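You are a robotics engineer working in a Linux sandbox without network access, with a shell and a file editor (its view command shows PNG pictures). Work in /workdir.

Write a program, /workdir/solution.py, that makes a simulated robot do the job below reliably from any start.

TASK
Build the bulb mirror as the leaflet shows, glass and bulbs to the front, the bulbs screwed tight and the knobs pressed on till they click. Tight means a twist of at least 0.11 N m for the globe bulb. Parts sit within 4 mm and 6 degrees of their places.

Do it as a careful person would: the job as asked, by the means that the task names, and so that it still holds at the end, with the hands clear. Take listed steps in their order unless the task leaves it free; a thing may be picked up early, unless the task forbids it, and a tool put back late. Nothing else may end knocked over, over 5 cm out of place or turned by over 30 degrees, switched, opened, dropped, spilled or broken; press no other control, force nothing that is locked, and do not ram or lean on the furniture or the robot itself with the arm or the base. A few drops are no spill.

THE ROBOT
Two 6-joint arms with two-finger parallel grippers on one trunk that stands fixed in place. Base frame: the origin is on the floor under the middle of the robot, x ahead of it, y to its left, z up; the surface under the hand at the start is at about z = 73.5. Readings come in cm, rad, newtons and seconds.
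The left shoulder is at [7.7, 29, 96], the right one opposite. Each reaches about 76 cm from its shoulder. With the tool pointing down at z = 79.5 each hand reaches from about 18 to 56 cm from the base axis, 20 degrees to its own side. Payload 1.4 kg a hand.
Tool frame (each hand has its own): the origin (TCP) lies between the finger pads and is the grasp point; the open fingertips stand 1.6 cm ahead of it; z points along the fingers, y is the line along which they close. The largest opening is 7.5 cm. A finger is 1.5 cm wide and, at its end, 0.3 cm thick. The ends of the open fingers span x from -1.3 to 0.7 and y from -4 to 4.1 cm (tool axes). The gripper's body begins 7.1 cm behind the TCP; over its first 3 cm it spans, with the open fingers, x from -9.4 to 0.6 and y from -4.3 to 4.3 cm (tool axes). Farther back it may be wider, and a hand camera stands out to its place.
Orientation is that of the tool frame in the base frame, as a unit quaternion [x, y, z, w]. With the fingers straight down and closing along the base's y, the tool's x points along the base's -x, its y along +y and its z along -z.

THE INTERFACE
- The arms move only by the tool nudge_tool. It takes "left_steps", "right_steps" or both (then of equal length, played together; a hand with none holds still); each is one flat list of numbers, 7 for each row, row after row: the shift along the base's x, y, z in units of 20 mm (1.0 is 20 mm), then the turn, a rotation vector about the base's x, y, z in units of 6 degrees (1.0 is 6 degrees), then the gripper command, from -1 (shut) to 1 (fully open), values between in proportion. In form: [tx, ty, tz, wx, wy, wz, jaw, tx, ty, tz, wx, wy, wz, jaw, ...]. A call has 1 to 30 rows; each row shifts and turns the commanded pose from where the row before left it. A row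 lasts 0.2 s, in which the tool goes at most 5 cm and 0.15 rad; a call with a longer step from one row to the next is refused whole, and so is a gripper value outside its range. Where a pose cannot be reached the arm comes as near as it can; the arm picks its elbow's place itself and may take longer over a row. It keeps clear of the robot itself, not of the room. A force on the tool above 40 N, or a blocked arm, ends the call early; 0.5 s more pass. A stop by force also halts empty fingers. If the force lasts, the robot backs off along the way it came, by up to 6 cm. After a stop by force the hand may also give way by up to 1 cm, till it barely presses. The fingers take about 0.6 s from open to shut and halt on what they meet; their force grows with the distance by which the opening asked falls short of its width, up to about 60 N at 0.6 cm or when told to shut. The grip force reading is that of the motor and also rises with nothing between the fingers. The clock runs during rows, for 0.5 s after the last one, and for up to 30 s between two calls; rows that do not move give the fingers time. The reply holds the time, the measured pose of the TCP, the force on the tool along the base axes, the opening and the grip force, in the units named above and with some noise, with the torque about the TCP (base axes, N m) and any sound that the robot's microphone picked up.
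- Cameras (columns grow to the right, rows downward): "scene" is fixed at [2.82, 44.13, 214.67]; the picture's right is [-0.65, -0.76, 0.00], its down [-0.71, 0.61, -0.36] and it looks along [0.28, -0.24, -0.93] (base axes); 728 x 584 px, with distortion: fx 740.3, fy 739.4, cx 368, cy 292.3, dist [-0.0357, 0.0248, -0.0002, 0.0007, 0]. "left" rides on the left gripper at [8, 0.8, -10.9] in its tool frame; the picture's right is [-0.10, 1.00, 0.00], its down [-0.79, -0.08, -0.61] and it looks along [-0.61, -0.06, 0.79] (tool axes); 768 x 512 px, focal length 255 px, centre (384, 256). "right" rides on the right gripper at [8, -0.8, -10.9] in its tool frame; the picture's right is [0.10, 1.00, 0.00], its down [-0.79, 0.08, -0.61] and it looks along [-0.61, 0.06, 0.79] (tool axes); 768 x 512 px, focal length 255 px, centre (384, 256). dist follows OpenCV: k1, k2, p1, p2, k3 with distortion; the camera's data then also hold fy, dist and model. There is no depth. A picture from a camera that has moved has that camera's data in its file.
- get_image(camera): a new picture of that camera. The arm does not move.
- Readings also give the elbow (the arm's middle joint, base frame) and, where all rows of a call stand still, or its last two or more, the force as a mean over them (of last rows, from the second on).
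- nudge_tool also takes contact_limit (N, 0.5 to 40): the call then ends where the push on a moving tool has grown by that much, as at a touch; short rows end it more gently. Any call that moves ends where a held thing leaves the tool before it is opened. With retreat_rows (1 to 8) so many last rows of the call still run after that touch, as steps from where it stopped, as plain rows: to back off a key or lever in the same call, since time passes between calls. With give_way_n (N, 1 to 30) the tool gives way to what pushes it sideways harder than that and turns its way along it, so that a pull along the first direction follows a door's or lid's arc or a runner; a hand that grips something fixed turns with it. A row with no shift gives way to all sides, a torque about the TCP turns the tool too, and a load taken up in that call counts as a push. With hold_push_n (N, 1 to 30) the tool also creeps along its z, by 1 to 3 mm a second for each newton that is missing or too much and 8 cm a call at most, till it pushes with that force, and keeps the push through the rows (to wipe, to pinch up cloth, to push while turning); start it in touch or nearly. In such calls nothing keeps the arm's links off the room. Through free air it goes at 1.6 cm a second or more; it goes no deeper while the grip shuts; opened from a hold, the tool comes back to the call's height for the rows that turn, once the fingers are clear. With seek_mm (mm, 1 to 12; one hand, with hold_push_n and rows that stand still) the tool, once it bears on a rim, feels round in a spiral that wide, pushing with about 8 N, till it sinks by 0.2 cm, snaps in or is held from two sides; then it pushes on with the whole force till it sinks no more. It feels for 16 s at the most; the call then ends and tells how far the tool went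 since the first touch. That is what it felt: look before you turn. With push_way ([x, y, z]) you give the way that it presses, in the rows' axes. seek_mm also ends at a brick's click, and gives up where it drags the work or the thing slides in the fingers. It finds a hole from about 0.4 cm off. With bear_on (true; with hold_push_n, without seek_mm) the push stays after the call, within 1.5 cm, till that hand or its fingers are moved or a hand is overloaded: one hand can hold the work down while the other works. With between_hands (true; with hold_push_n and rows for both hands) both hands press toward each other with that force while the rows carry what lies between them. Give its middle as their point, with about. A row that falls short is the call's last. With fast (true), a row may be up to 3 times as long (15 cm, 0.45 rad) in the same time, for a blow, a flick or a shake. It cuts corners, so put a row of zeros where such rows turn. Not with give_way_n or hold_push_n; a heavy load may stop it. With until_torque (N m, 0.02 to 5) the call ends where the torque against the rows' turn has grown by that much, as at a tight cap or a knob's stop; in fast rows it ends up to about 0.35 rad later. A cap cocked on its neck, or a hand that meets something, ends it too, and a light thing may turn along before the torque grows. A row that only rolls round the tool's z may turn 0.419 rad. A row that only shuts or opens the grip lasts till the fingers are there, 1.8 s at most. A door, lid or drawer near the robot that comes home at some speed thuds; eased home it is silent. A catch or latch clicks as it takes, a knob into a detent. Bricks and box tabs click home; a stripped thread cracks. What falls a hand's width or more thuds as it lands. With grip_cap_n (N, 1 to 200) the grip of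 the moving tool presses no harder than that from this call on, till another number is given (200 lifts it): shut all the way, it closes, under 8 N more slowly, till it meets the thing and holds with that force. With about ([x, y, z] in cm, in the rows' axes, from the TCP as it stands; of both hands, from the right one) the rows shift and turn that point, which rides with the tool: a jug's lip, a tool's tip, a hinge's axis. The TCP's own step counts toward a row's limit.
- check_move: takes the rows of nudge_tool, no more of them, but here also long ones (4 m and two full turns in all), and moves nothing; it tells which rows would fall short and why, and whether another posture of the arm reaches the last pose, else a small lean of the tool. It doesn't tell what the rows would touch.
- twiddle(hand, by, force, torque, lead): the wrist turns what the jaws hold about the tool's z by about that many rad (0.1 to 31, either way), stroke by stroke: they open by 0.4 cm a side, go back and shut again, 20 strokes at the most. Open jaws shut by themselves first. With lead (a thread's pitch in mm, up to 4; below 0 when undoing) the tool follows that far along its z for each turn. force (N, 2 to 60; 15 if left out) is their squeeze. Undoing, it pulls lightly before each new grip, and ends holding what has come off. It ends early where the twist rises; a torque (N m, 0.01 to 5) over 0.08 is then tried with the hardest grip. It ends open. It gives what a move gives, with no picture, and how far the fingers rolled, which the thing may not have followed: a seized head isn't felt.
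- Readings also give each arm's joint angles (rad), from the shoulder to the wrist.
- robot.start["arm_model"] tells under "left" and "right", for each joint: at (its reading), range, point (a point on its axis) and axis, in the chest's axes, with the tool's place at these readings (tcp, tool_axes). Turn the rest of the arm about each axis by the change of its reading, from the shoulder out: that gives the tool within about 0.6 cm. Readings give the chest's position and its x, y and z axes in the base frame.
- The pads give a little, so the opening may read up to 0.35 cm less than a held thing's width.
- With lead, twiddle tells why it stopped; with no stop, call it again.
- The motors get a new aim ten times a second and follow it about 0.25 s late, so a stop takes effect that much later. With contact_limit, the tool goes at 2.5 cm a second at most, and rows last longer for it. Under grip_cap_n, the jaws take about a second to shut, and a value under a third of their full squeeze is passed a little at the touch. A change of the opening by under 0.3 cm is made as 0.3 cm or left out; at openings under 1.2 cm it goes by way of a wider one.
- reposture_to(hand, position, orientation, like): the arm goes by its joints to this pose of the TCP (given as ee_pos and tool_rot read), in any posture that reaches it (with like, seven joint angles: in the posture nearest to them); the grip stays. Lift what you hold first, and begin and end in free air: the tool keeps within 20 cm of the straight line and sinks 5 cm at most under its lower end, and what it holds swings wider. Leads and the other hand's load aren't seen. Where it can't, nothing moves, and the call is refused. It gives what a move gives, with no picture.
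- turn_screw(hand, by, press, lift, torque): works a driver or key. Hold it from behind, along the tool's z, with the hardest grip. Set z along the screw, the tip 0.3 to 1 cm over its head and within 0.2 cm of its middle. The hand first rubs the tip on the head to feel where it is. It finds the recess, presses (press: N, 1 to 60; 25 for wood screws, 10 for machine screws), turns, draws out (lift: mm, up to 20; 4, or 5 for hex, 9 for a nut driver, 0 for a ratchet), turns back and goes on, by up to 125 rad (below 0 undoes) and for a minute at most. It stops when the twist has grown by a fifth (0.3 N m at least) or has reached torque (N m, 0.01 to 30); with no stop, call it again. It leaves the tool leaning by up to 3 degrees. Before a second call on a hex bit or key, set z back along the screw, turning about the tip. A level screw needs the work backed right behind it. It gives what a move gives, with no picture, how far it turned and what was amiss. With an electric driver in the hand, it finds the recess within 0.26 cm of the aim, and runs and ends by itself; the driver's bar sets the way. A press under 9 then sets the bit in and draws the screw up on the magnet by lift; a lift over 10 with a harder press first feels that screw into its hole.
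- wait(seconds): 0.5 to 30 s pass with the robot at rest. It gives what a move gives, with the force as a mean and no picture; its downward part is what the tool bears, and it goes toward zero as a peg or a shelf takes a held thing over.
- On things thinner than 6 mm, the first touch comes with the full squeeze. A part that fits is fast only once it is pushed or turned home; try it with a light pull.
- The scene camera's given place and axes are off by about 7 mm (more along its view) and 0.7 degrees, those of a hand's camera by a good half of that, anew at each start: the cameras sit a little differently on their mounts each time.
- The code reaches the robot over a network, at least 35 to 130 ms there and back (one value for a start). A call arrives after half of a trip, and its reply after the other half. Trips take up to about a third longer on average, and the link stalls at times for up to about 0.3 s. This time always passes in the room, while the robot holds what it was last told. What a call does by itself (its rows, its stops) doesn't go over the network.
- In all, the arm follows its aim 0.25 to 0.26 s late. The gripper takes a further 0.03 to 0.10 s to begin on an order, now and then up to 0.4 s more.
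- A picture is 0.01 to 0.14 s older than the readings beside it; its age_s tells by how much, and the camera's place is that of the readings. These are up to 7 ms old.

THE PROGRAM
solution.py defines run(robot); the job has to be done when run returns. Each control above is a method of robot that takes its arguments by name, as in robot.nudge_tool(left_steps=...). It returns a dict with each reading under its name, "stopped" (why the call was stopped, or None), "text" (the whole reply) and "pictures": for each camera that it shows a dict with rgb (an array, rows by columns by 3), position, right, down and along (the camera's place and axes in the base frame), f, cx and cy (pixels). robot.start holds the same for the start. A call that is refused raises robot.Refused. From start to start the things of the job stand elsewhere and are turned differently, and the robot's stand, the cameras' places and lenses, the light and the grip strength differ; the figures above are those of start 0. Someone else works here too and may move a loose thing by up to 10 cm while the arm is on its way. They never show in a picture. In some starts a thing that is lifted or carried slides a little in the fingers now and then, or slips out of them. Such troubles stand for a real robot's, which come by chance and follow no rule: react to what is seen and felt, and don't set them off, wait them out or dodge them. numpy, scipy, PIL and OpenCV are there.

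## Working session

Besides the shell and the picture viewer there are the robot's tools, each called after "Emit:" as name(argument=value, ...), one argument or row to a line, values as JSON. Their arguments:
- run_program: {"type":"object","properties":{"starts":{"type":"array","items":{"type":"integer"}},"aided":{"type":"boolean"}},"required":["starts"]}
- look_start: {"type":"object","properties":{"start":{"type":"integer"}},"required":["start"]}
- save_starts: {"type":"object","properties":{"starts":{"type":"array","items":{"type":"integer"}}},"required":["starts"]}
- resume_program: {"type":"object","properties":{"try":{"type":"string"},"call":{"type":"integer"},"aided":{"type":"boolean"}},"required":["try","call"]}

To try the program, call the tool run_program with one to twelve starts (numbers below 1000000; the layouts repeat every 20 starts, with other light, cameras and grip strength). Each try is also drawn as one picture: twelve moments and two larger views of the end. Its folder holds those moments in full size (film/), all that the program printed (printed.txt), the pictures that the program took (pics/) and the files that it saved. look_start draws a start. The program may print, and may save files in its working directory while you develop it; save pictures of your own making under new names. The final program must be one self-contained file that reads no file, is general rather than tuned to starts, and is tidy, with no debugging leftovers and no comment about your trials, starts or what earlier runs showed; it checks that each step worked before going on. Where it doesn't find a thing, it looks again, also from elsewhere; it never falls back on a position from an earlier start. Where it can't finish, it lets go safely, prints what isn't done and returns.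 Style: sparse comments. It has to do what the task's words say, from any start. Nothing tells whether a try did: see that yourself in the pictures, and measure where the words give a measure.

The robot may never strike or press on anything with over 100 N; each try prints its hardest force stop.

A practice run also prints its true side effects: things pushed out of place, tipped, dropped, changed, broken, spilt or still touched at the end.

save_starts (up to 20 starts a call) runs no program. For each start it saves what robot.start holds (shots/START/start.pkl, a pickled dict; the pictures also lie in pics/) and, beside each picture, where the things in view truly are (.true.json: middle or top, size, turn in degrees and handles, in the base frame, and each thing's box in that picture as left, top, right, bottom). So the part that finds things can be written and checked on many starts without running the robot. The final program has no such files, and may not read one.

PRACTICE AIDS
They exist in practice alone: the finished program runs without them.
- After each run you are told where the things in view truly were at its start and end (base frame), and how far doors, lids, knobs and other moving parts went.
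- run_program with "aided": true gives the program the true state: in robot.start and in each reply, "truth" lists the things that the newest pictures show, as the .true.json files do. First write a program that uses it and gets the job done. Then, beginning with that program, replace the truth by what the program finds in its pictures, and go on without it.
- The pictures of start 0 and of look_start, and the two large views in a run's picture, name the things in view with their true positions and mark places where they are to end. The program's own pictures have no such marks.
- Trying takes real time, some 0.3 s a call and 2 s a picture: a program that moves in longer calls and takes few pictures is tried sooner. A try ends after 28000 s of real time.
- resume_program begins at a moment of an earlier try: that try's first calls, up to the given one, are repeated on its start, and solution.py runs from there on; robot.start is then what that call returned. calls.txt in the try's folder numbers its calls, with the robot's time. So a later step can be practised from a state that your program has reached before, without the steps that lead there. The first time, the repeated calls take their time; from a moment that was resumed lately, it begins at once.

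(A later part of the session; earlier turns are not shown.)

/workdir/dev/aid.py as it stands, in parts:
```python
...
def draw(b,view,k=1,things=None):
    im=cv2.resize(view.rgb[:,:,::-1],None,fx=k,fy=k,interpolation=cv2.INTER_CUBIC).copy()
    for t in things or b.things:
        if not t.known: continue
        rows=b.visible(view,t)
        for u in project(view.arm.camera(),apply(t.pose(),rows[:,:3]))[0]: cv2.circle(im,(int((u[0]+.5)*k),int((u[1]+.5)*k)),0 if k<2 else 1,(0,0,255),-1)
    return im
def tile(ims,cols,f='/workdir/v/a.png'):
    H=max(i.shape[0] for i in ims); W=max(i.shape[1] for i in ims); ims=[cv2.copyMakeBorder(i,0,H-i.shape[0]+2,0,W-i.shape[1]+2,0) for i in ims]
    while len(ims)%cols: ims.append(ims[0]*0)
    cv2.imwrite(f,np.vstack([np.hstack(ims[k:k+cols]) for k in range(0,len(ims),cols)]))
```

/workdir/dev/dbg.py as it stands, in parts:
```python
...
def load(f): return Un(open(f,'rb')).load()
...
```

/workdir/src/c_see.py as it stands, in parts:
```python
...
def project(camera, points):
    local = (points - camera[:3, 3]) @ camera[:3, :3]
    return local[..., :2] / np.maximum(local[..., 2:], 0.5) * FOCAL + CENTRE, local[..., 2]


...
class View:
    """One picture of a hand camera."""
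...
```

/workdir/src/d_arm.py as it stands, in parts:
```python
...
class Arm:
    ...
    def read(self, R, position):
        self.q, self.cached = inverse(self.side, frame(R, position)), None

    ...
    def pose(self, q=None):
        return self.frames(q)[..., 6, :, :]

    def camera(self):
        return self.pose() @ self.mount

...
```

```bash
cd /workdir; cat src/e_rig.py src/g_grasp.py src/h_hands.py
```

```text
# ---------------------------------------------------------------- moving

def fixed_box(low, high, T=EYE):
    low, high = np.array(low, float), np.array(high, float)
    return np.r_[T[:3, :3].ravel(), apply(T, (low + high) / 2), (high - low) / 2, 0]


TABLE_BOX = fixed_box((-20, -150, 0), (150, 150, TABLE))
TRUNK = np.array([fixed_box((-12, -44, 60), (16.3, 44, 87.6)), fixed_box((-12, -6, 60), (0, 6, 200))])


def distance_to(points, radii, boxes, cap=4.0):
    """Least gap between spheres (poses x spheres) and boxes, for each pose."""
    R, centre, half, rounding = boxes[:, :9].reshape(-1, 3, 3), boxes[:, 9:12], boxes[:, 12:15], boxes[:, 15]
    extent = (abs(R) @ half[..., None])[..., 0] + rounding[:, None] + cap
    low, high = points.min(0) - radii[:, None], points.max(0) + radii[:, None]
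    s, b = np.nonzero(((low[:, None] < centre + extent) & (high[:, None] > centre - extent)).all(2))
    outside = abs((points[:, s] - centre[b]).swapaxes(0, 1) @ R[b]) - half[b][:, None]
    gaps = norm(np.maximum(outside, 0)) + np.minimum(outside.max(2), 0) - (rounding[b] + radii[s])[:, None]
    return gaps.min(0, initial=cap)


def between(T0, T1, step=0.5):
    """Poses on the straight way from T0 to T1, without T0."""
    d = difference(T1, T0)
    count = int(max(norm(d[:3]) / step, norm(d[3:]) / (4 * step * DEG))) + 1
    u = np.arange(1, count + 1)[:, None] / count
    return frame(Rotation.from_rotvec(d[3:] * u).as_matrix() @ T0[:3, :3], T0[:3, 3] + d[:3] * u)


def subdivide(a, b, step=2 * DEG):
    return np.linspace(a, b, int(abs(b - a).max() / step) + 2)


class Rig:
    """The robot's controls, on top of what is known of the arms and the things."""

    def __init__(self, robot):
        self.robot, self.belief = robot, Belief()
        self.left, self.right = Arm(self.belief, 'left'), Arm(self.belief, 'right')
        self.room = np.array([TABLE_BOX])
        self.fingers = self.belief.add('fingers', SHAPES['knob'])
        self.take(robot.start)
        for arm in self.belief.arms:
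            arm.anchor()

    def other(self, arm):
        return self.left if arm is self.right else self.right

    def take(self, reply):
        self.reply = reply
        for arm in self.belief.arms:
            joints = np.delete(reply[arm.name + '_joint angles'], 2)
            arm.read(forward(arm.side, joints)[:3, :3], reply[arm.name + '_ee_pos'])
            arm.gap, arm.force = reply[arm.name + '_finger_gap'], np.array(reply[arm.name + '_force'])
            arm.torque = np.array(reply[arm.name + '_torque'])

    def picture(self, arm):
        shot = self.robot.get_image(camera=arm.name)['pictures'][arm.name]
        R = Rotation.from_matrix(np.array([shot['right'], shot['down'], shot['along']]).T).as_matrix()
        T = frame(R, shot['position']) @ inv(nominal_mount(arm.side))
        arm.read(T[:3, :3], T[:3, 3])
        return View(arm, shot['rgb'])

    def look(self, arm, things=None):
        view = self.picture(arm)
        view.matches = self.belief.observe(view, things)
        return view

    def look_at_fingers(self, view):
        """Finds how the camera sits on its hand."""
        self.fingers.shape = finger_shape(view.arm.side, view.arm.gap)
        self.belief.put(self.fingers, view.arm, EYE, np.zeros(6))
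        found = self.belief.observe(view, [self.fingers]).get(self.fingers)
        self.fingers.known, self.fingers.parent = False, None
        view.mask = hand_mask(view.arm.mount, view.arm.gap)
        return bool(found and found.good)

    def held(self, arm):
        return next((t for t in self.belief.things if t.known and t.parent is arm), None)

    def obstacles(self, arm, ignore=(), other_arm=True):
        boxes = [t.boxes() for t in self.belief.things if t.known and t.parent is not arm and t not in ignore]
        if other_arm:
            spheres = self.other(arm).boxes()
            spheres[:, 15] += 0.3 * (spheres[:, 15] > 1.5) * spheres[:, 15] ** 0.5
            boxes.append(spheres)
        return np.vstack([self.room] + boxes)

    def clearance(self, arm, q, boxes, gap=None, load=None):
        """Free space round the arm and its load (thing, pose in the hand) at joint readings q."""
        q = np.reshape(q, (-1, 6))
        free = np.full(len(q), -9.0)
        valid = np.flatnonzero(joint_room(q) > 1.5)
        for part in np.array_split(valid, len(valid) // 60 + 1) if len(valid) else []:
            C = arm.frames(q[part])
            centres, radii, berth = arm.spheres(C, gap)
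            radii = radii + berth
            if load:
                probes = load[0].shape.probes
                carried = probes[:, :3] @ (C[:, 6] @ load[1])[:, :3, :3].swapaxes(1, 2)
                centres = np.concatenate([centres, carried + (C[:, 6] @ load[1])[:, None, :3, 3]], 1)
                radii = np.r_[radii, probes[:, 3]]
            column = fixed_box((0, -5.5, -5), (0, 5.5, 7), arm.shoulder) + np.r_[np.zeros(12), 5.5, 0, 0, 0]
            own = norm(centres[:, 12:, None] - centres[:, None, :9]) - radii[12:, None] - radii[:9] + 3
            free[part] = np.min([distance_to(centres, radii, np.vstack([boxes, TRUNK])),
                                 distance_to(centres[:, 10:], radii[10:], column[None]),
                                 own[:, 2:].min((1, 2))], 0)
        return free

    def route(self, arm, goal, berth=1.5):
        """Corners of a free way through joint space, or None."""
        thing, boxes, start = self.held(arm), self.obstacles(arm), arm.q
        load = thing and (thing, thing.local)
        ends = self.clearance(arm, [start, goal], boxes, load=load)

        def passable(q):
            need = np.min([np.full(len(q), berth), ends[0] + 0.1 * abs(q - start).max(1) / DEG,
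                           ends[1] + 0.1 * abs(q - goal).max(1) / DEG], 0)
            return self.clearance(arm, q, boxes, load=load) >= need - 0.15

        def free(a, b):
            return passable(subdivide(a, b)).all()

        if ends[1] < -1:
            return None
        if free(start, goal):
            return [start, goal]
        way = self.detour(arm, start, goal, free) or self.search(start, goal, passable)
        if way is None:
            return None
        for _ in range(2):
            corners = np.vstack([way[:1]] + [np.linspace(a, b, 4)[1:] for a, b in zip(way, way[1:])])
            way, i = [corners[0]], 0
            while i < len(corners) - 1:
                i = next(j for j in range(len(corners) - 1, i, -1) if j == i + 1 or free(corners[i], corners[j]))
                way.append(corners[i])
            way.reverse()
        return way

    def detour(self, arm, start, goal, free):
        options = []
        for q in (start, goal):
            T = arm.pose(q)
            moved = [move(Z * up) @ T @ move(0, 0, -back) for up, back in ((5, 0), (0, 5), (10, 2), (16, 2), (4, 10))]
            options.append([q] + [v for v in arm.solve(np.array(moved)) if joint_room(v) > 2 and free(q, v)])
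        for a, b in sorted(itertools.product(*options), key=lambda p: norm(p[0] - start) + norm(p[1] - goal))[1:]:
            if free(a, b):
                return [start, a, b, goal]
        return None

    def search(self, start, goal, passable):
        """Grows two random trees until they meet."""
        trees, rng = [([start], [0]), ([goal], [0])], self.belief.rng

        def extend(tree, target):
            nodes, parents = tree
            near = int(norm((np.array(nodes) - target) * (2, 2, 2, 1, 1, 0.7)).argmin())
            steps = subdivide(nodes[near], target)
            reach = np.argmin(np.r_[passable(steps[1:]), False])
            for k in sorted({*range(8, reach, 8), reach} - {0}):
                nodes.append(steps[k])
                parents.append(near)
                near = len(nodes) - 1
            return near, reach == len(steps) - 1

        def branch(tree, k):
            return [tree[0][k]] + (branch(tree, tree[1][k]) if k else [])

        for attempt in range(500):
            one, two = trees[::1 - 2 * (attempt % 2)]
            middle = start + (goal - start) * rng.random()
            target = middle + rng.normal(size=6) * rng.uniform(0.1, 0.8) + rng.random() * np.r_[0, -0.5, np.zeros(4)]
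            i, _ = extend(one, np.clip(target, LOW + 0.05, HIGH - 0.05))
            j, met = extend(two, one[0][i])
            if met:
                way = branch(one, i)[::-1] + branch(two, j)[1:]
                return way[::-1] if attempt % 2 else way
        return None

    def send(self, arm, path, **options):
        """Plays one row for each joint position; gives False where the robot stopped short."""
        for first in range(0, len(path), 30):
            rows, travel = [], 0
            for q in path[first:first + 30]:
                arm.way = np.clip(arm.way + (q - arm.goal) / (0.1 * DEG), -1, 1)
                aim = q + DEAD_BAND * arm.way
                step = difference(forward(arm.side, aim), forward(arm.side, arm.aim))
                rows += [*step[:3] / 2, *step[3:] / (6 * DEG), arm.jaw]
                travel += abs(q - arm.goal).max()
                arm.goal, arm.aim = q, aim
            self.take(self.robot.nudge_tool(**{arm.name + '_steps': [float(v) for v in rows]}, **options))
            arm.age(travel)
            if self.reply['stopped'] or 'out of reach' in self.reply['text']:
                arm.anchor()
                return False
        return True

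    def follow(self, arm, way, speed=3.2, rest=1, **options):
        """Runs along close joint positions with at most speed cm in a row, easing in and out."""
        way = np.vstack([arm.goal, way])
        T = forward(arm.side, way)
        turns = norm((T[1:, :3, :3] - T[:-1, :3, :3]).reshape(-1, 9)) / np.sqrt(2)
        cost = np.max([norm(np.diff(T[:, :3, 3], axis=0)), turns * 28, abs(np.diff(way, axis=0)).max(1) * 25], 0)
        length = np.r_[0, np.cumsum(cost + 1e-9)]
        for count in itertools.count(1):
            k = np.arange(1, count + 1)
            steps = np.minimum(1, np.minimum(k * 0.4, (count + 1 - k) * 0.3 + 0.05))
            if steps.sum() * speed >= length[-1]:
                break
        marks = np.r_[np.cumsum(steps) / steps.sum(), np.ones(rest)] * length[-1]
        return self.send(arm, np.stack([np.interp(marks, length, q) for q in way.T], 1), **options)

    def go(self, arm, goal, speed=3.2):
        """Moves through free space to joint readings or to a tool pose."""
        goal = arm.solve(goal) if goal.ndim == 2 else goal
        for berth in (1.5, 1.5, 0.8, 0.4):
            arm.anchor()
            way = self.route(arm, goal, berth)
            if way is not None:
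                if self.follow(arm, np.vstack([subdivide(a, b)[1:] for a, b in zip(way, way[1:])]), speed):
                    return
        raise Failed(f'the {arm.name} arm found no way')

    def trace(self, arm, poses, speed=1.0, **options):
        """Moves the tool through close poses, on from where it was last told to be."""
        way = arm.solve(np.concatenate([[arm.pose(arm.goal)], poses]))
        if not joint_room(way[1:]).min() > 0.3:
            raise Failed(f'a move lies out of the {arm.name} arm\'s reach')
        return self.follow(arm, way[1:], speed, **options)

    def line(self, arm, T, speed=1.0, **options):
        return self.trace(arm, between(arm.pose(arm.goal), T), speed, **options)

    def glide(self, arm, point, shift):
        """Joint step that shifts a point of the hand with the wrist left as it is."""
        J = joint_twists(arm.side, arm.frames())[:, :3]
        return np.r_[np.linalg.solve(J[:3] + np.cross(J[3:].T, point).T, shift), 0, 0, 0]

    def settle(self, arm, T, point=(0, 0, 0), tolerance=0.05, degrees=0.7, tries=4):
        """Works a point of the hand onto its place against the friction of the joints."""
        for attempt in range(tries + 1):
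            now = arm.pose()
            shift, tilt = apply(T, point) - apply(now, point), norm(difference(T, now)[3:]) / DEG
            if attempt == tries or (norm(shift) < tolerance and tilt < degrees):
                return norm(shift)
            arm.anchor()
            wrist = tilt > degrees and attempt < tries - 1
            goal = arm.solve(T) if wrist else arm.q + self.glide(arm, apply(now, point), shift)
            if not joint_room(goal) > 0.3:
                return norm(shift)
            self.follow(arm, subdivide(arm.q, goal)[1:], 1.0)

    def grip(self, arm, gap, **options):
        arm.jaw = float(np.clip(gap / 3.75 - 1, -1, 1))
        self.send(arm, [arm.goal], **options)
        return arm.gap


# ---------------------------------------------------------------- grasps

class Handling:
    """Ways to hold one kind of part, and how far it slides along its z to get home."""

    def __init__(self, grasps, width, costs, twins, stroke, lift):
        self.grasps, self.costs, self.twins = grasps, costs, twins
        self.width = np.broadcast_to(width, len(grasps))
        self.stroke, self.lift = stroke, lift


def handlings():
    spins, halves = rz(np.arange(0, 360, 15)), ry([0, 180])
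    z, tilt, flip = grid((8.5, 10.6), np.arange(-20, 51, 10), (0, 180))
    post = Handling(move(0, -0.5, z) @ rz(90) @ ry(90 + tilt) @ rz(flip), 3.6,
                    0.1 * abs(z - 9) + abs(tilt - 20) / 100, EYE[None], POCKET_DEPTH, 5)
    x, tilt, flip = grid((0, -3, 3), np.arange(-40, 41, 10), (0, 180))
    back = 0.05 + 1.6 * np.cos(tilt * DEG) + 1.0 * abs(np.sin(tilt * DEG))
    rail = Handling(move(x, -back, 0) @ rz(tilt) @ rx(-90) @ rz(flip), 3.6,
                    0.15 * abs(x) + abs(tilt) / 40, halves, STUD_TOP - POST_TOP, 5)
    x, tilt, flip = grid((0, -3, 3), np.arange(-60, 61, 10), (0, 180))
    pane = Handling(move(x, 0, PANE_HEIGHT - 1.2) @ ry(180 + tilt) @ rz(flip), 0.4,
                    0.15 * abs(x) + abs(tilt) / 100, EYE[None], PANE_HEIGHT - 0.1, 3)
    tilt = np.arange(-60, 61, 10)
    bulb = Handling(ry(180 + tilt), 4.0, abs(tilt) / 60, spins, 1.4, 4)
    knob = Handling(move(0, 0, 0.45 + 1.6 * np.cos(tilt * DEG) + 1.0 * abs(np.sin(tilt * DEG))) @ ry(180 + tilt),
                    2.4, abs(tilt) / 100, spins, 1.1, 3)
    finial = Handling(move(0, 0, 0.45 + 1.6 * np.cos(tilt * DEG) + 1.0 * abs(np.sin(tilt * DEG))) @ ry(180 + tilt),
                      2.1, abs(tilt) / 100, spins, 1.3, 3)
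    return {'post': post, 'rail': rail, 'pane': pane, 'bulb': bulb, 'knob': knob, 'finial': finial}


HANDLING = handlings()


def comfort(rig, arm, poses, boxes, gap, load=None):
    """How well the arm does at all of these poses (last axis); below 0 where it can't."""
    q = arm.solve(poses)
    room = joint_room(q).min(-1)
    free = np.full(room.shape, -9.0)
    free[room > 2] = rig.clearance(arm, q[room > 2], boxes, gap, load).reshape(-1, q.shape[-2]).min(1)
    return np.where(free > 0.1, np.minimum(free, 0.6) + np.minimum(room, 12) / 10, -9)


def stack(*poses):
    return np.stack(np.broadcast_arrays(*poses), -3)


def opening(width):
    return min(width + 2.2, 7.5)


def rate_picks(rig, arm, thing):
    """Comfort of each twin pose and grasp of a part where it lies."""
    how = HANDLING[thing.kind]
    T = thing.pose() @ how.twins[:, None] @ how.grasps
    poses = stack(T, T @ move(0, 0, -2), T @ move(0, 0, -4), move(Z * how.lift) @ T)
    boxes = rig.obstacles(arm, other_arm=False)
    return comfort(rig, arm, poses, boxes, opening(how.width.max()))


def rate_places(rig, arm, thing, goal, grasps):
    how = HANDLING[thing.kind]
    T = goal @ how.twins[:, None] @ grasps
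    out = [move(goal[:3, 2] * d) @ T for d in (how.stroke / 2, how.stroke + 1.5)]
    boxes = rig.obstacles(arm, [thing], other_arm=False)
    return comfort(rig, arm, stack(T, T @ move(0, 0, -3.5), *out), boxes, how.width.max() + 1)


def longest_run(ok):
    """For each column, the length of the longest cyclic run of True and the row where it ends."""
    runs, run = [], np.zeros(ok.shape[1], int)
    for row in np.vstack([ok, ok]):
        run = (run + 1) * row
        runs.append(np.minimum(run, len(ok)))
    return np.max(runs, 0), np.argmax(runs, 0) % len(ok)


def vantages(rig, arm, points, boxes, near=(13, 24), count=4000):
    """Free joint readings from which the arm's camera sees the points, with the share seen and the eye."""
    rng, middle = rig.belief.rng, points.mean(0)
    q = rng.uniform(LOW, HIGH, (count, 6))
    T = rz(heading(middle - arm.shoulder[:3, 3]) + rng.normal(0, 15, count)) @ ry(rng.uniform(-10, 115, count)) \
        @ turn(2, q[:, 4] - np.pi / 2) @ turn(0, q[:, 5]) @ FLANGE @ arm.mount
    pixel = np.c_[rng.uniform(130, 640, count), rng.uniform(70, 260, count)]
    pixel[:, 1] = np.where(abs(pixel[:, 0] - CENTRE[0]) < 190, 35 + pixel[:, 1] / 2, pixel[:, 1])
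    sight = unit(np.c_[(pixel - CENTRE) / FOCAL, np.ones(count)])
    T[:, :3, 3] = middle - (T[:, :3, :3] @ sight[..., None])[..., 0] * rng.uniform(*near, (count, 1))
    q = arm.solve(T @ inv(arm.mount))
    keep = np.flatnonzero((joint_room(q) > 5) & (T[:, 2, 3] > TABLE + 6))[:900]
    thing = rig.held(arm)
    keep = keep[rig.clearance(arm, q[keep], boxes, load=thing and (thing, thing.local)) > 1.4][:250]
    mask, seen = hand_mask(arm.mount, arm.gap), []
    for camera in T[keep]:
        uv, depth = project(camera, points)
        seen.append(((depth > 0) & (sample(mask, uv) == 0)
                     & ~blocked(camera[:3, 3], points, boxes, np.full(len(boxes), -0.1))).mean())
    return q[keep], np.array(seen), T[keep, :3, 3]


# ---------------------------------------------------------------- picking and fitting

class Lost(Failed):
    """A thing is not where it was believed to be."""

    def __init__(self, thing):
        super().__init__(f'the {thing.kind} is not where it was')
        self.thing = thing


GRIP = {'post': 45, 'rail': 45, 'pane': 30, 'bulb': 20, 'knob': 30, 'finial': 25}
MIDDLE = {'post': Z * 9, 'pane': Z * 8, 'knob': Z, 'finial': Z * 1.6}


def centred(local, kind):
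    """A part's pose in the hand once the pads have squared it up."""
    axes = local[:3, :3]
    k = abs(axes[1]).argmax()
    if kind in ('post', 'rail', 'pane'):
        twist = np.cross(axes[:, k] * np.sign(axes[1, k]), Y)
    else:
        twist = np.zeros(3) if kind == 'bulb' else np.cross(axes[:, 2], unit(axes[:, 2] * (1, 0, 1)))
    local = exp6(np.r_[0, 0, 0, twist]) @ local
    return move(-Y * apply(local, MIDDLE.get(kind, np.zeros(3)))[1]) @ local


class Hands(Rig):
    """Skills of the two hands."""

    def sighting(self, arm, thing):
        """Looks, and tells whether the thing showed up where it is believed to be."""
        found = self.look(arm).matches.get(thing)
        return bool(found and found.good)

    def watch(self, arm, points, sweep=(), near=(13, 24), ignore=(), rate=None):
        """Brings the arm's camera to bear on points, clear of the other arm's coming poses (joint readings)."""
        worker = self.other(arm)
        load = self.held(worker)
        boxes = [self.obstacles(arm, [*ignore, load], other_arm=not len(sweep))]
        for q in sweep:
            boxes += [worker.boxes(q)] + ([load.boxes(worker.pose(q) @ load.local)] if load else [])
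        q, seen, eye = vantages(self, arm, points, np.vstack(boxes), near)
        if not len(q) or seen.max() == 0:
            return False
        sight = eye - points.mean(0)
        score = 3 * seen - norm(sight) / 12 - abs(q - arm.q).max(1) / 4 + (rate(unit(sight)) if rate else 0)
        for k in np.argsort(-score)[:3]:
            if self.clearance(arm, q[k], self.obstacles(arm))[0] > 0.8:
                self.go(arm, q[k])
                return True
        return False

    def make_way(self, arm, sweep):
        """Takes an idle arm out of the space that the other one is about to use."""
        worker = self.other(arm)
        load = self.held(worker)
        boxes = np.vstack([worker.boxes(q) for q in sweep]
                          + [load.boxes(worker.pose(q) @ load.local) for q in sweep if load])
        if self.clearance(arm, arm.q, boxes)[0] < 3.5:
            self.go(arm, tool((27, 42 * arm.side, 104), 20 * arm.side, 15))

    def pick(self, arm, thing, grasp, width):
        how = HANDLING[thing.kind]
        self.make_way(self.other(arm), arm.solve(thing.pose() @ grasp @ move(0, 0, [0, -4])))
        self.grip(arm, opening(width))
        self.go(arm, thing.pose() @ grasp @ move(0, 0, -4))
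        for back in (-2, 0):
            if not self.sighting(arm, thing):
                self.line(arm, arm.pose() @ move(0, 0, -2))
                raise Lost(thing)
            arm.anchor()
            self.line(arm, thing.pose() @ grasp @ move(0, 0, back), 0.8, contact_limit=12)
        self.settle(arm, thing.pose() @ grasp, tolerance=0.12, degrees=1.5, tries=2)
        self.grip(arm, 0, grip_cap_n=GRIP[thing.kind])
        if not width - 0.5 < arm.gap < width + 0.35:
            self.let_go(arm, width)
            raise Lost(thing)
        local = centred(inv(arm.pose()) @ thing.pose(), thing.kind)
        self.belief.put(thing, arm, local, spread((0.15, 0.04, 0.15), (0.6, 2, 0.6)), EYE)
        arm.anchor()
        self.line(arm, move(Z * how.lift) @ arm.pose(), 0.8)

    def let_go(self, arm, width, back=3.5):
        self.grip(arm, width + 1)
        arm.anchor()
        self.line(arm, arm.pose() @ move(0, 0, -back), 1.0)
```

```bash
cd /workdir; cat dev/mk.sh dev/aid.py dev/dbg.py dev/common.py dev/x3.py dev/lib.py dev/lay.py dev/mont.py dev/crops.py dev/ortho.py
```

```text
#!/bin/bash
cd /workdir; cat src/[a-x]_*.py dev/aid.py dev/dbg.py dev/common.py dev/$1.py > solution.py; python -c "import ast;ast.parse(open('solution.py').read())"
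LIE=rx(-90)
def from_truth(t):
    n=t['name'].split()[-1]; c=np.array(t['centre']); R=rz(t['yaw']); z0=t['foot_top_z'][0]
    if n=='tray': return ('bulb tray' if 'bulb' in t['name'] else 'frame tray'),move(c[0],c[1],73.5)@R
    if n=='post': return n,move(c[0],c[1],c[2]-0.65)@R@move(0,-11.55,0)@LIE
    if n=='rail': return n,move(c[0],c[1],c[2]-0.65)@R@LIE
    if n=='bulb': return n,move(c[0],c[1],78.48)
    return n,move(c[0],c[1],z0)@R
def draw(b,view,k=1,things=None):
    im=cv2.resize(view.rgb[:,:,::-1],None,fx=k,fy=k,interpolation=cv2.INTER_CUBIC).copy()
    for t in things or b.things:
        if not t.known: continue
        rows=b.visible(view,t)
        for u in project(view.arm.camera(),apply(t.pose(),rows[:,:3]))[0]: cv2.circle(im,(int((u[0]+.5)*k),int((u[1]+.5)*k)),0 if k<2 else 1,(0,0,255),-1)
    return im
def tile(ims,cols,f='/workdir/v/a.png'):
    H=max(i.shape[0] for i in ims); W=max(i.shape[1] for i in ims); ims=[cv2.copyMakeBorder(i,0,H-i.shape[0]+2,0,W-i.shape[1]+2,0) for i in ims]
    while len(ims)%cols: ims.append(ims[0]*0)
    cv2.imwrite(f,np.vstack([np.hstack(ims[k:k+cols]) for k in range(0,len(ims),cols)]))
import pickle,time,os
np.set_printoptions(precision=2,suppress=True,linewidth=200)
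class Spy:
    """Counts calls and keeps the truth."""
    def __init__(s,robot):
        s.robot=robot; s.start=robot.start; s.Refused=robot.Refused; s.calls=0; s.pics=0; s.truth={}; s.note(robot.start); s.t0=time.time()
    def note(s,r):
        s.last=r.get('truth') or []
        for t in s.last: s.truth[(t['name'],round(t['centre'][0]),round(t['centre'][1]))]=t
    def __getattr__(s,name):
        f=getattr(s.robot,name)
        def call(**k):
            r=f(**k); s.calls+=1; s.note(r)
            if name!='get_image':
                ex=[l for l in r['text'].split('\n') if l and not l.startswith(('time_s','left_','right_','chest','left joints','right joints','stops so far'))]
                if ex or r['stopped']: print(f'   !{s.calls}',r['stopped'],' | '.join(ex)[:400])
            return r
        return call
def snap(rig,view,tag=''):
    s=rig.robot; s.pics+=1; b=rig.belief
    cv2.imwrite(f'p{s.calls:04d}.jpg',view.rgb[:,:,::-1],[1,97])
    P=b.P; b.P=None; blob=pickle.dumps((b,b.arms.index(view.arm),P.astype(np.float32) if os.environ.get('FULL') else None)); b.P=P
    open(f'p{s.calls:04d}.pkl','wb').write(blob)
def brief(m): return ' '.join(f"{t.kind[:2]}{x.score:.2f}/{x.surprise:.0f}/{x.doubt:.0f}" for t,x in m.items())
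import sys,types,__main__
class Pk(pickle.Pickler):
    def reducer_override(s,o):
        if isinstance(o,type) and globals().get(o.__name__) is o and o.__module__==__name__: return (eval,('__import__("sys").DEVG["%s"]'%o.__name__,))
        return NotImplemented
    def persistent_id(s,o):
        if isinstance(o,Shape):
            return next((k for k in SHAPES if SHAPES[k] is o),'knob')
        if isinstance(o,(Spy,View)): return 'none'
class Un(pickle.Unpickler):
    def persistent_load(s,k): return SHAPES.get(k)
sys.DEVG=globals()
def dump(o,f): Pk(open(f,'wb')).dump(o)
def load(f): return Un(open(f,'rb')).load()
def snap(rig,view):
    s=rig.robot; s.pics+=1; b=rig.belief
    cv2.imwrite(f'p{s.calls:04d}.jpg',view.rgb[:,:,::-1],[1,97])
    P=b.P; b.P=np.diag(P).copy(); dump((b,view.arm,s.last),f'p{s.calls:04d}.pkl'); b.P=P
def checkpoint(rig,tag=''):
    r=rig.reply; rig.reply=None; dump((rig,rig.robot.calls),f'c{rig.robot.calls:04d}.pkl'); rig.reply=r; print('checkpoint',tag,rig.robot.calls,'t',r['time_s'])
def restore(robot,run,call):
    rig,n=load(f'/workdir/runs/{run}/c{call:04d}.pkl'); rig.robot=Spy(robot); rig.robot.calls=n; rig.reply=robot.start; return rig
HOME={'post':[move(x,POCKET_Y,BASE_TOP-POCKET_DEPTH) for x in(-POCKET_X,POCKET_X)],'pane':[move(0,POCKET_Y+GROOVE_Y,BASE_TOP)],
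 'rail':[move(0,POCKET_Y,BASE_TOP-POCKET_DEPTH+POST_TOP+1.8)],'finial':[move(x,POCKET_Y,BASE_TOP-POCKET_DEPTH+POST_TOP+3.6) for x in(-POCKET_X,POCKET_X)],
 'knob':[move(x,SHAFT_Y,BASE_TOP) for x in(-SHAFT_X,SHAFT_X)]}
class Dev(Hands):
    verbose=False
    def look(s,arm,things=None):
        v=super().look(arm,things); snap(s,v)
        if s.verbose: print('  look',s.robot.calls,arm.name[0],brief(v.matches))
        return v
    def all(s,k): return [t for t in s.belief.things if t.kind==k]
    def seed(s,i):
        T={}; b=s.belief
        for f in sorted(__import__('glob').glob(f'/workdir/shots/{i%20}/pics/*.true.json')):
            for t in __import__('json').load(open(f))['things']: T[(t['name'],tuple(t['centre']))]=t
        for t in T.values():
            k,M=from_truth(t)
            if k in SHAPES and 'tray' not in k: b.put(b.add(k),None,M,spread((.3,.3,.05),(.3,.3,1)))
        b.put(b.add('bulb tray'),None,s.all('pane')[0].pose()@inv(PANE_SLOT),spread((.3,.3,.03),(.1,.1,1)))
        r=s.all('rail')[0].pose(); b.put(b.add('frame tray'),None,move(r[0,3],r[1,3],TABLE)@rz(heading(r[:3,0])-90)@move(7.6,-2.2,0),spread((.7,.7,.03),(.1,.1,1)))
        x0=s.all('bulb tray')[0].pose()[0,3]
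        s.room=np.array([TABLE_BOX,fixed_box((0,-100,0),(30,100,30),move(x0+21,0,TABLE)@ry(30)),fixed_box((x0+28,-100,105),(150,100,140))])
        base=s.all('base')[0]
        for a in b.arms:
            s.look_at_fingers(View(a,s.robot.start['pictures'][a.name]['rgb']))
        for a in b.arms: s.make_way(a,[a.q]) if False else s.go(a,tool((27,42*a.side,104),20*a.side,15))
        for a in b.arms:
            tray=s.all('frame tray' if a.side>0 else 'bulb tray')[0]; c=base.pose()[:3,3]
            for k in range(4):
                p=c+(tray.pose()[:3,3]-c)*(0.15,0.4,0.7,0.3)[k]+Z*4; q0=a.q.copy()
                s.watch(a,p+np.array([(5,5,0),(5,-5,0),(-5,5,0),(-5,-5,0)]),near=(24,32),rate=lambda u:u[:,2]+b.rng.normal(size=len(u))*.4)
                v=s.look(a)
                if k==0: s.look_at_fingers(v)
            s.go(a,tool((27,42*a.side,104),20*a.side,15))
    def choose(s,arm,thing,goal):
        how=HANDLING[thing.kind]; pk=rate_picks(s,arm,thing); pl=rate_places(s,arm,thing,goal,how.grasps)
        sc=pk.max(0)+pl.max(0)-how.costs; g=sc.argmax(); print('choose',thing.kind,g,sc[g].round(2))
        if sc[g]<-2: raise Failed('no grasp')
        thing.local=thing.local@how.twins[pk[:,g].argmax()]
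        return how.grasps[g],how.twins[pl[:,g].argmax()]
    def state(s,arm,thing,goal,tag=''):
        d=log6(inv(goal)@thing.pose()); b=s.belief; n=len(b.P)
        H=adjoint(inv(thing.pose()))@(thing.jacobian(n)-s.all('base')[0].jacobian(n)); sd=np.sqrt(np.diag(H@b.P@H.T))
        print(tag,s.robot.calls,'d',d[:3],d[3:]/DEG,'sd',sd[:3]*10,'F',arm.force,arm.torque,'gap',arm.gap)
def run(robot):
    s=Dev(Spy(robot)); s.seed(14); checkpoint(s,'seeded'); base=s.all('base')[0]; a=s.left; s.verbose=True
    for post,H in zip(sorted(s.all('post'),key=lambda t:t.pose()[1,3]),HOME['post'][::-1]):
        goal=lambda: base.pose()@H
        G,tw=s.choose(a,post,goal()); s.pick(a,post,G,3.6); s.state(a,post,goal(),'lifted'); s.look(a)
        at=lambda d: goal()@move(0,0,d)@inv(post.local)
        sweep=a.solve(np.array([at(POCKET_DEPTH+2),at(0),at(0)@move(0,0,-4)]))
        pts=apply(goal(),[(x,y,z) for x in(-2,2) for y in(-1.7,1.7) for z in(POCKET_DEPTH+.2,POCKET_DEPTH+2)])
        print('watch',s.watch(s.right,pts,sweep[:1],rate=lambda u:-abs(u[:,2]-.55)*2))
        s.go(a,at(POCKET_DEPTH+2.5)); s.look(a); s.look(s.right); s.state(a,post,goal(),'hover')
        a.anchor(); s.line(a,at(POCKET_DEPTH+0.5),0.6)
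        for k in range(2):
            s.look(a); s.look(s.right); s.state(a,post,goal(),'near'); s.settle(a,at(POCKET_DEPTH+0.4),post.local[:3,3])
        s.state(a,post,goal(),'settled'); checkpoint(s); a.anchor()
        for d in(1.8,1.3,0.8,0.3,0,-0.4,-0.8):
            s.line(a,at(d),0.25); s.state(a,post,goal(),'push %.1f'%d)
        s.line(a,at(-0.1),0.25); s.look(s.right); s.state(a,post,goal(),'relax')
        s.belief.put(post,base,H,spread((.04,.04,.2),(.6,.6,.5))); s.let_go(a,3.6); s.look(a); s.look(s.right); s.state(a,post,goal(),'left')
        checkpoint(s,'post')
import pickle,json,glob,sys,time
for _f in sorted(glob.glob('/workdir/src/[a-x]_*.py')): exec(compile(open(_f).read(),_f,'exec'))
np.set_printoptions(precision=2,suppress=True,linewidth=200)
exec(open('/workdir/dev/aid.py').read())
class Fake:
    def __init__(s,i): s.start=pickle.load(open(f'/workdir/shots/{i}/start.pkl','rb'))
def layout(i):
    rig=Rig(Fake(i)); T={}
    for f in sorted(glob.glob(f'/workdir/shots/{i}/pics/*.true.json')):
        for t in json.load(open(f))['things']: T[(t['name'],tuple(t['centre']))]=t
    b=rig.belief; P={}
    for t in T.values():
        k,M=from_truth(t)
        if k in SHAPES and 'tray' not in k: th=b.add(k); b.put(th,None,M,np.zeros(6)); P.setdefault(k,[]).append(th)
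    th=b.add('bulb tray'); b.put(th,None,P['pane'][0].pose()@inv(PANE_SLOT),np.zeros(6)); P['bulb tray']=[th]
    r=P['rail'][0].pose(); M=move(r[0,3],r[1,3],TABLE)@rz(heading(r[:3,0])-90)@move(7.6,-2.2,0)
    th=b.add('frame tray'); b.put(th,None,M,np.zeros(6)); P['frame tray']=[th]
    x0=P['bulb tray'][0].pose()[0,3]
    rig.room=np.array([TABLE_BOX,fixed_box((0,-100,0),(30,100,30),move(x0+21,0,TABLE)@ry(30)),fixed_box((x0+28,-100,105),(150,100,140))])
    return rig,P
HOME={'post':[move(x,POCKET_Y,BASE_TOP-POCKET_DEPTH) for x in(-POCKET_X,POCKET_X)],'pane':[move(0,POCKET_Y+GROOVE_Y,BASE_TOP)],
 'rail':[move(0,POCKET_Y,BASE_TOP-POCKET_DEPTH+POST_TOP+1.8)],'finial':[move(x,POCKET_Y,BASE_TOP-POCKET_DEPTH+POST_TOP+3.6) for x in(-POCKET_X,POCKET_X)],
 'knob':[move(x,SHAFT_Y,BASE_TOP) for x in(-SHAFT_X,SHAFT_X)]}
HOME['bulb']=[H@S@move(0,0,BULB_TIP-1.4) for k in('post','rail') for H in HOME[k] for S in SOCKETS[k]]
import sys,cv2,numpy as np
# mont.py out cols scale crop(x0,y0,x1,y1 or -) rot files...
cols=int(sys.argv[1]); sc=float(sys.argv[2]); crop=sys.argv[3]
ims=[]
for f in sys.argv[4:]:
    im=cv2.imread(f)
    if crop!='-':
        x0,y0,x1,y1=map(int,crop.split(',')); im=im[y0:y1,x0:x1]
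    im=cv2.resize(im,None,fx=sc,fy=sc,interpolation=cv2.INTER_CUBIC if sc>1 else cv2.INTER_AREA)
    cv2.putText(im,f.split('/')[-1][:-4],(4,14),0,0.5,(0,0,255),1); ims.append(im)
H=max(i.shape[0] for i in ims); W=max(i.shape[1] for i in ims)
ims=[cv2.copyMakeBorder(i,0,H-i.shape[0],0,W-i.shape[1],0) for i in ims]
while len(ims)%cols: ims.append(ims[0]*0)
cv2.imwrite('/workdir/v/a.png',np.vstack([np.hstack(ims[k:k+cols]) for k in range(0,len(ims),cols)]))
import sys,cv2,numpy as np
# crops.py cols outsize file:cx,cy,half ...
cols=int(sys.argv[1]); S=int(sys.argv[2]); ims=[]
for a in sys.argv[3:]:
    f,c=a.split(':'); x,y,h=map(int,c.split(',')); im=cv2.imread(f)
    im=cv2.copyMakeBorder(im,300,300,300,300,0)[y-h+300:y+h+300,x-h+300:x+h+300]
    im=cv2.resize(im,(S,S),interpolation=cv2.INTER_CUBIC); cv2.putText(im,f.split('/')[-1][:-4],(4,14),0,0.5,(0,0,255),1); ims.append(im)
while len(ims)%cols: ims.append(ims[0]*0)
cv2.imwrite('/workdir/v/a.png',np.vstack([np.hstack(ims[k:k+cols]) for k in range(0,len(ims),cols)]))
def ortho(im,Tc,T,u,v,w0,ur,vr,res,tick=1):
    """plane: point = a*u+b*v+w0 in frame T"""
    a=np.arange(ur[0],ur[1],res); b=np.arange(vr[1],vr[0],-res); A,B=np.meshgrid(a,b)
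    uv,z=project(Tc,apply(T,A[...,None]*u+B[...,None]*v+w0)); o=cv2.remap(im,uv.astype(np.float32),None,cv2.INTER_CUBIC)
    for t in np.arange(np.ceil(ur[0]/tick)*tick,ur[1],tick):
        x=int(round((t-ur[0])/res)); o[::6,min(x,o.shape[1]-1)]=(0,0,255); cv2.putText(o,'%g'%t,(x+1,10),0,0.35,(0,0,255))
    for t in np.arange(np.ceil(vr[0]/tick)*tick,vr[1],tick):
        y=int(round((vr[1]-t)/res)); o[min(y,o.shape[0]-1),::6]=(0,0,255); cv2.putText(o,'%g'%t,(1,y-1),0,0.35,(0,0,255))
    return o
def tile(ims,cols,f='/workdir/v/a.png'):
    H=max(i.shape[0] for i in ims); W=max(i.shape[1] for i in ims); ims=[cv2.copyMakeBorder(i,0,H-i.shape[0]+2,0,W-i.shape[1]+2,0) for i in ims]
    while len(ims)%cols: ims.append(ims[0]*0)
    cv2.imwrite(f,np.vstack([np.hstack(ims[k:k+cols]) for k in range(0,len(ims),cols)]))
```

View /workdir/runs/010_start14/film.png

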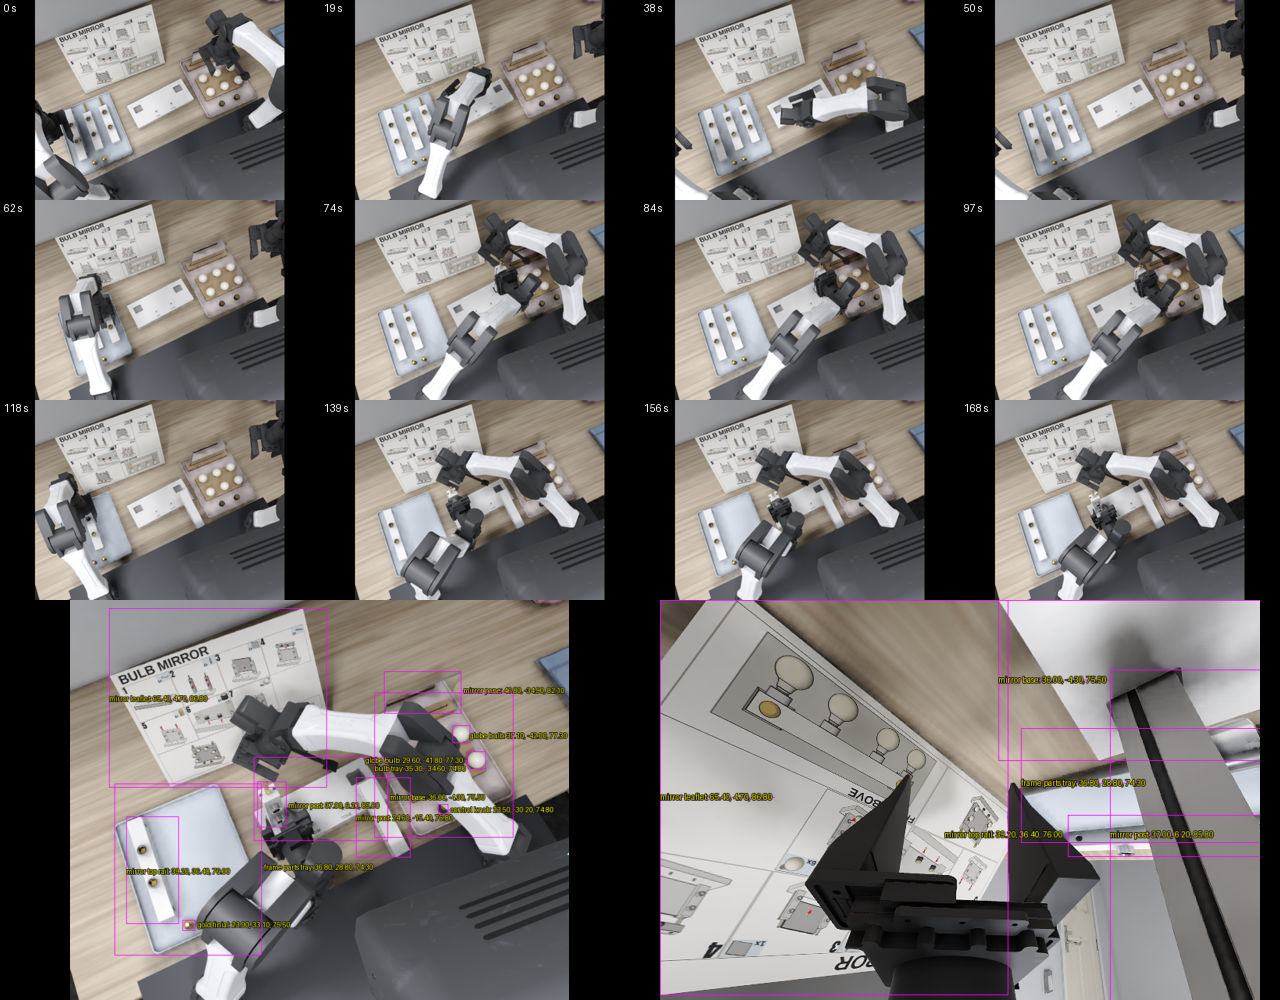

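```bash
cd /workdir; cat > dev/ov.py <<'E'
exec(open('/workdir/dev/lib.py').read()); exec(open('/workdir/dev/dbg.py').read())
# ov.py run cols scale crop calls...
run=glob.glob(f'/workdir/runs/{sys.argv[1]}*')[0]; cols=int(sys.argv[2]); k=float(sys.argv[3]); crop=sys.argv[4]; ims=[]
for c in sys.argv[5:]:
    raw=c.endswith('r'); c=c.rstrip('r')
    b,arm,tr=load(f'{run}/p{int(c):04d}.pkl'); rgb=cv2.imread(f'{run}/p{int(c):04d}.jpg')[:,:,::-1].copy()
    v=View(arm,rgb); im=draw(b,v,k,[] if False else None) if not raw else cv2.resize(rgb[:,:,::-1],None,fx=k,fy=k,interpolation=cv2.INTER_CUBIC)
    if crop.startswith('c'):
        x,y,h=map(int,crop[1:].split(',')); x0,y0,x1,y1=x-h,y-h,x+h,y+h
    elif crop.startswith('t'):
        a=b.arms[0 if crop[1]=='l' else 1]; th=[t for t in b.things if t.parent is a]; p=(th[0].pose() if th else a.pose())[:3,3]
        x,y=project(arm.camera(),p)[0].astype(int); h=int(crop[2:]); x=np.clip(x,h,768-h); y=np.clip(y,h,512-h); x0,y0,x1,y1=x-h,y-h,x+h,y+h
    elif crop!='-': x0,y0,x1,y1=map(int,crop.split(','))
    if crop!='-': im=im[int(y0*k):int(y1*k),int(x0*k):int(x1*k)].copy()
    cv2.putText(im,c+arm.name[0],(4,14),0,0.5,(0,0,255),1); ims.append(im)
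tile(ims,cols)
E
python dev/ov.py 010 3 3 tl80 42 43 56 82 83 96
```

```text
(no output)
```

View /workdir/v/a.png

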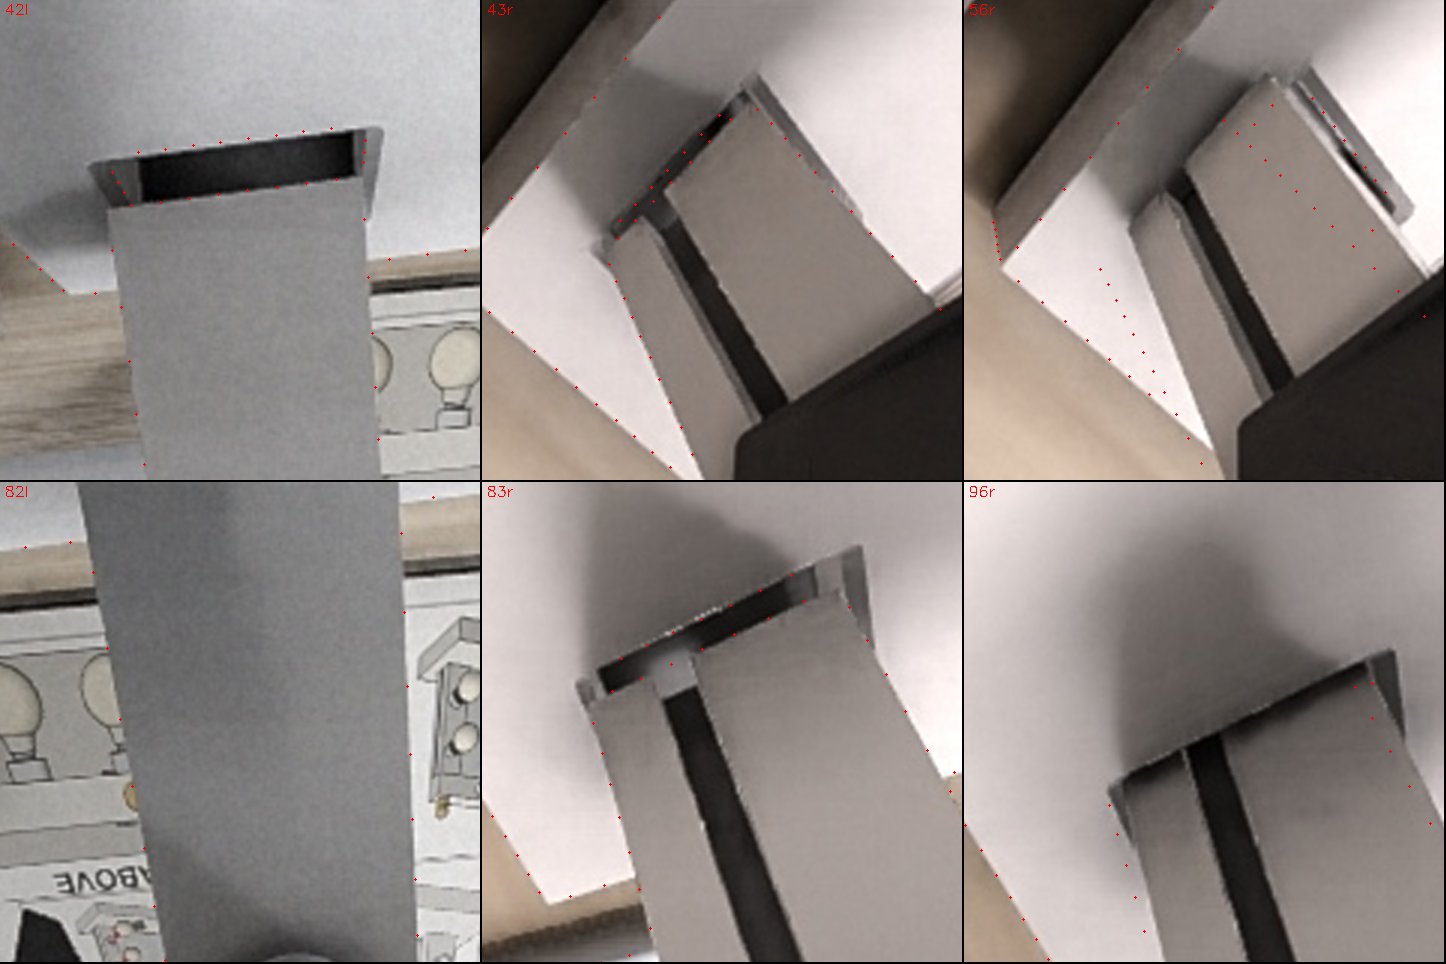

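```bash
cd /workdir; ls runs; cat dev/x1.py dev/x2.py; sed -n 44,52p runs/010_start14/calls.txt | cut -c1-400; ls runs/009*; cat runs/009*/printed.txt | head -50
```

```text
002_start0
003_start0
004_start15
004_start2
004_start5
004_start9
005_start8
006_start8
007_start8
008_start8
009_start7
009_start8
010_start14
def run(robot):
    rig=Rig(Spy(robot)); rng=np.random.default_rng(int(robot.start['left_ee_pos'][0]*100)%1000)
    rig.room=np.array([TABLE_BOX,fixed_box((20,-100,0),(90,100,84)),fixed_box((42,-60,0),(90,0,91)),fixed_box((55,-100,0),(90,100,150))])
    a=rig.left; R={}; L=[]
    for k in range(36):
        mode=k%6
        while 1:
            T=tool((rng.uniform(30,50),rng.uniform(8,40),rng.uniform(90,98)),rng.uniform(-40,40),rng.uniform(0,70),rng.uniform(-60,60))
            if rig.clearance(a,a.solve(np.array([T,move(0,0,-3)@T])),rig.obstacles(a)).min()>1: break
        DEAD_BAND[:]=np.array([(.1,.1,.1,.4,.4,.4),(0,0,0,.4,.4,.4),(.04,.06,.06,.4,.4,.4),(0,0,0,0,0,0),(.04,.06,.06,.2,.2,.2),(0,0,0,0,0,0)][mode])*DEG
        rig.go(a,T); e=[difference(a.pose(),T)]
        for j in range(9):
            if j>=5: T=move(0,0,-0.2)@T
            a.anchor(); now=a.pose(); sh=T[:3,3]-now[:3,3]; q0=a.q
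            if mode<3: rig.follow(a,[a.q+rig.glide(a,now[:3,3],sh)],1.0)
            elif mode<5: rig.follow(a,[a.solve(move(sh)@now)],1.0)
            else:
                q=a.solve(move(sh)@now); w=np.array([.15,.15,-.2,.5,.5,.5])*DEG
                rig.send(a,[q+w,q-w*.8,q+w*.55,q-w*.3,q])
            e.append(difference(a.pose(),T))
        R.setdefault(mode,[]).append([[norm(x[:2])*10 for x in e],[abs(x[2])*10 for x in e]])
    for m in R: print(m,np.sqrt((np.array(R[m])**2).mean(0)).round(1).tolist())
def run(robot):
    rig=Rig(Spy(robot)); rng=np.random.default_rng(0); DEAD_BAND[:]=0
    a=rig.left; T=tool((42,20,92),10,30,10); a.anchor()
    rig.go(a,T); q0=a.goal.copy(); L=[]
    def rec(t): L.append((t,(a.goal-q0)/DEG,(a.q-q0)/DEG,rig.reply['time_s']))
    rec('go')
    for k in range(6): rig.send(a,[q0]); rec('still')
    for k in range(4): rig.take(rig.robot.wait(seconds=1)); rec('wait')
    for k in range(3): rig.picture(a); rec('pic')
    for j in(0,1,2):
        for s in list(range(1,7))+list(range(5,-4,-1))+[-2,-1,0]:
            rig.send(a,[q0+np.eye(6)[j]*s*0.06*DEG]); rec('j%d'%j)
    for s in list(range(1,7))+list(range(5,-6,-1))+[-4,-3,-2,-1,0]:
        rig.send(a,[q0+np.r_[0,0,0,1,1,1]*s*0.2*DEG]); rec('w')
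    pickle.dump(L,open('L.pkl','wb'))
44 82.2 s nudge_tool
45 83.2 s nudge_tool
46 84.2 s nudge_tool
47 85.2 s nudge_tool
48 87.2 s nudge_tool
49 89.0 s nudge_tool
50 90.6 s nudge_tool
51 92.2 s nudge_tool
52 93.6 s nudge_tool
runs/009_start7:
calls.txt
film
film.png
pics
printed.txt
solution.py

runs/009_start8:
calls.txt
film
film.png
pics
printed.txt
solution.py
0 [[3.0, 0.9, 0.8, 1.2, 1.2, 0.9, 1.2, 1.3, 1.2, 1.1], [1.3, 0.9, 0.8, 0.8, 0.8, 1.0, 1.0, 0.8, 0.9, 0.7]]
1 [[1.2, 0.7, 0.6, 0.7, 0.7, 0.6, 1.1, 0.9, 0.7, 0.9], [1.1, 0.7, 0.6, 0.2, 0.4, 0.2, 0.6, 0.8, 0.7, 0.9]]
2 [[1.1, 0.6, 1.0, 0.8, 1.1, 1.0, 1.2, 1.1, 1.0, 0.8], [0.5, 0.8, 0.5, 0.4, 0.4, 0.4, 1.1, 0.8, 0.7, 0.9]]
3 [[2.9, 1.8, 1.1, 0.8, 0.7, 0.8, 0.8, 1.2, 0.9, 0.5], [2.9, 1.3, 0.8, 0.4, 0.3, 1.1, 0.9, 0.7, 0.8, 0.6]]
4 [[1.8, 1.6, 0.7, 1.1, 1.1, 1.0, 1.8, 0.6, 1.1, 0.6], [2.0, 1.0, 0.9, 0.7, 1.0, 0.9, 1.0, 1.0, 0.3, 0.3]]
5 [[3.3, 1.8, 1.1, 1.6, 1.9, 1.7, 2.3, 1.1, 1.1, 1.2], [1.7, 1.3, 0.7, 0.8, 1.6, 1.3, 0.9, 1.1, 0.8, 0.6]]
0 [[2.5, 1.3, 1.0, 1.2, 1.2, 1.6, 1.1, 1.1, 0.9, 0.9], [1.4, 0.5, 0.9, 0.8, 1.3, 1.0, 0.6, 1.0, 0.3, 0.9]]
1 [[0.9, 1.0, 0.5, 0.5, 0.6, 0.9, 0.8, 0.9, 1.1, 1.0], [2.2, 0.8, 0.9, 0.5, 0.3, 0.6, 0.8, 1.3, 0.9, 0.8]]
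2 [[1.5, 0.7, 0.7, 0.6, 0.4, 0.6, 1.2, 1.1, 0.9, 1.4], [2.0, 0.7, 0.4, 0.3, 0.8, 0.4, 1.0, 0.9, 0.6, 0.8]]
3 [[2.7, 0.9, 1.0, 0.6, 0.7, 0.5, 1.3, 1.6, 0.8, 0.7], [2.5, 0.5, 0.8, 0.6, 0.7, 0.4, 0.7, 0.7, 1.2, 0.5]]
4 [[1.7, 1.2, 1.6, 1.1, 0.8, 1.1, 1.2, 0.7, 0.7, 0.7], [1.1, 0.4, 0.8, 0.9, 0.7, 1.6, 1.1, 0.5, 0.7, 0.6]]
5 [[1.9, 2.4, 1.7, 1.4, 1.5, 1.2, 1.8, 0.9, 0.9, 1.2], [2.6, 1.4, 1.1, 1.6, 1.7, 1.5, 1.3, 1.0, 0.6, 0.8]]
```

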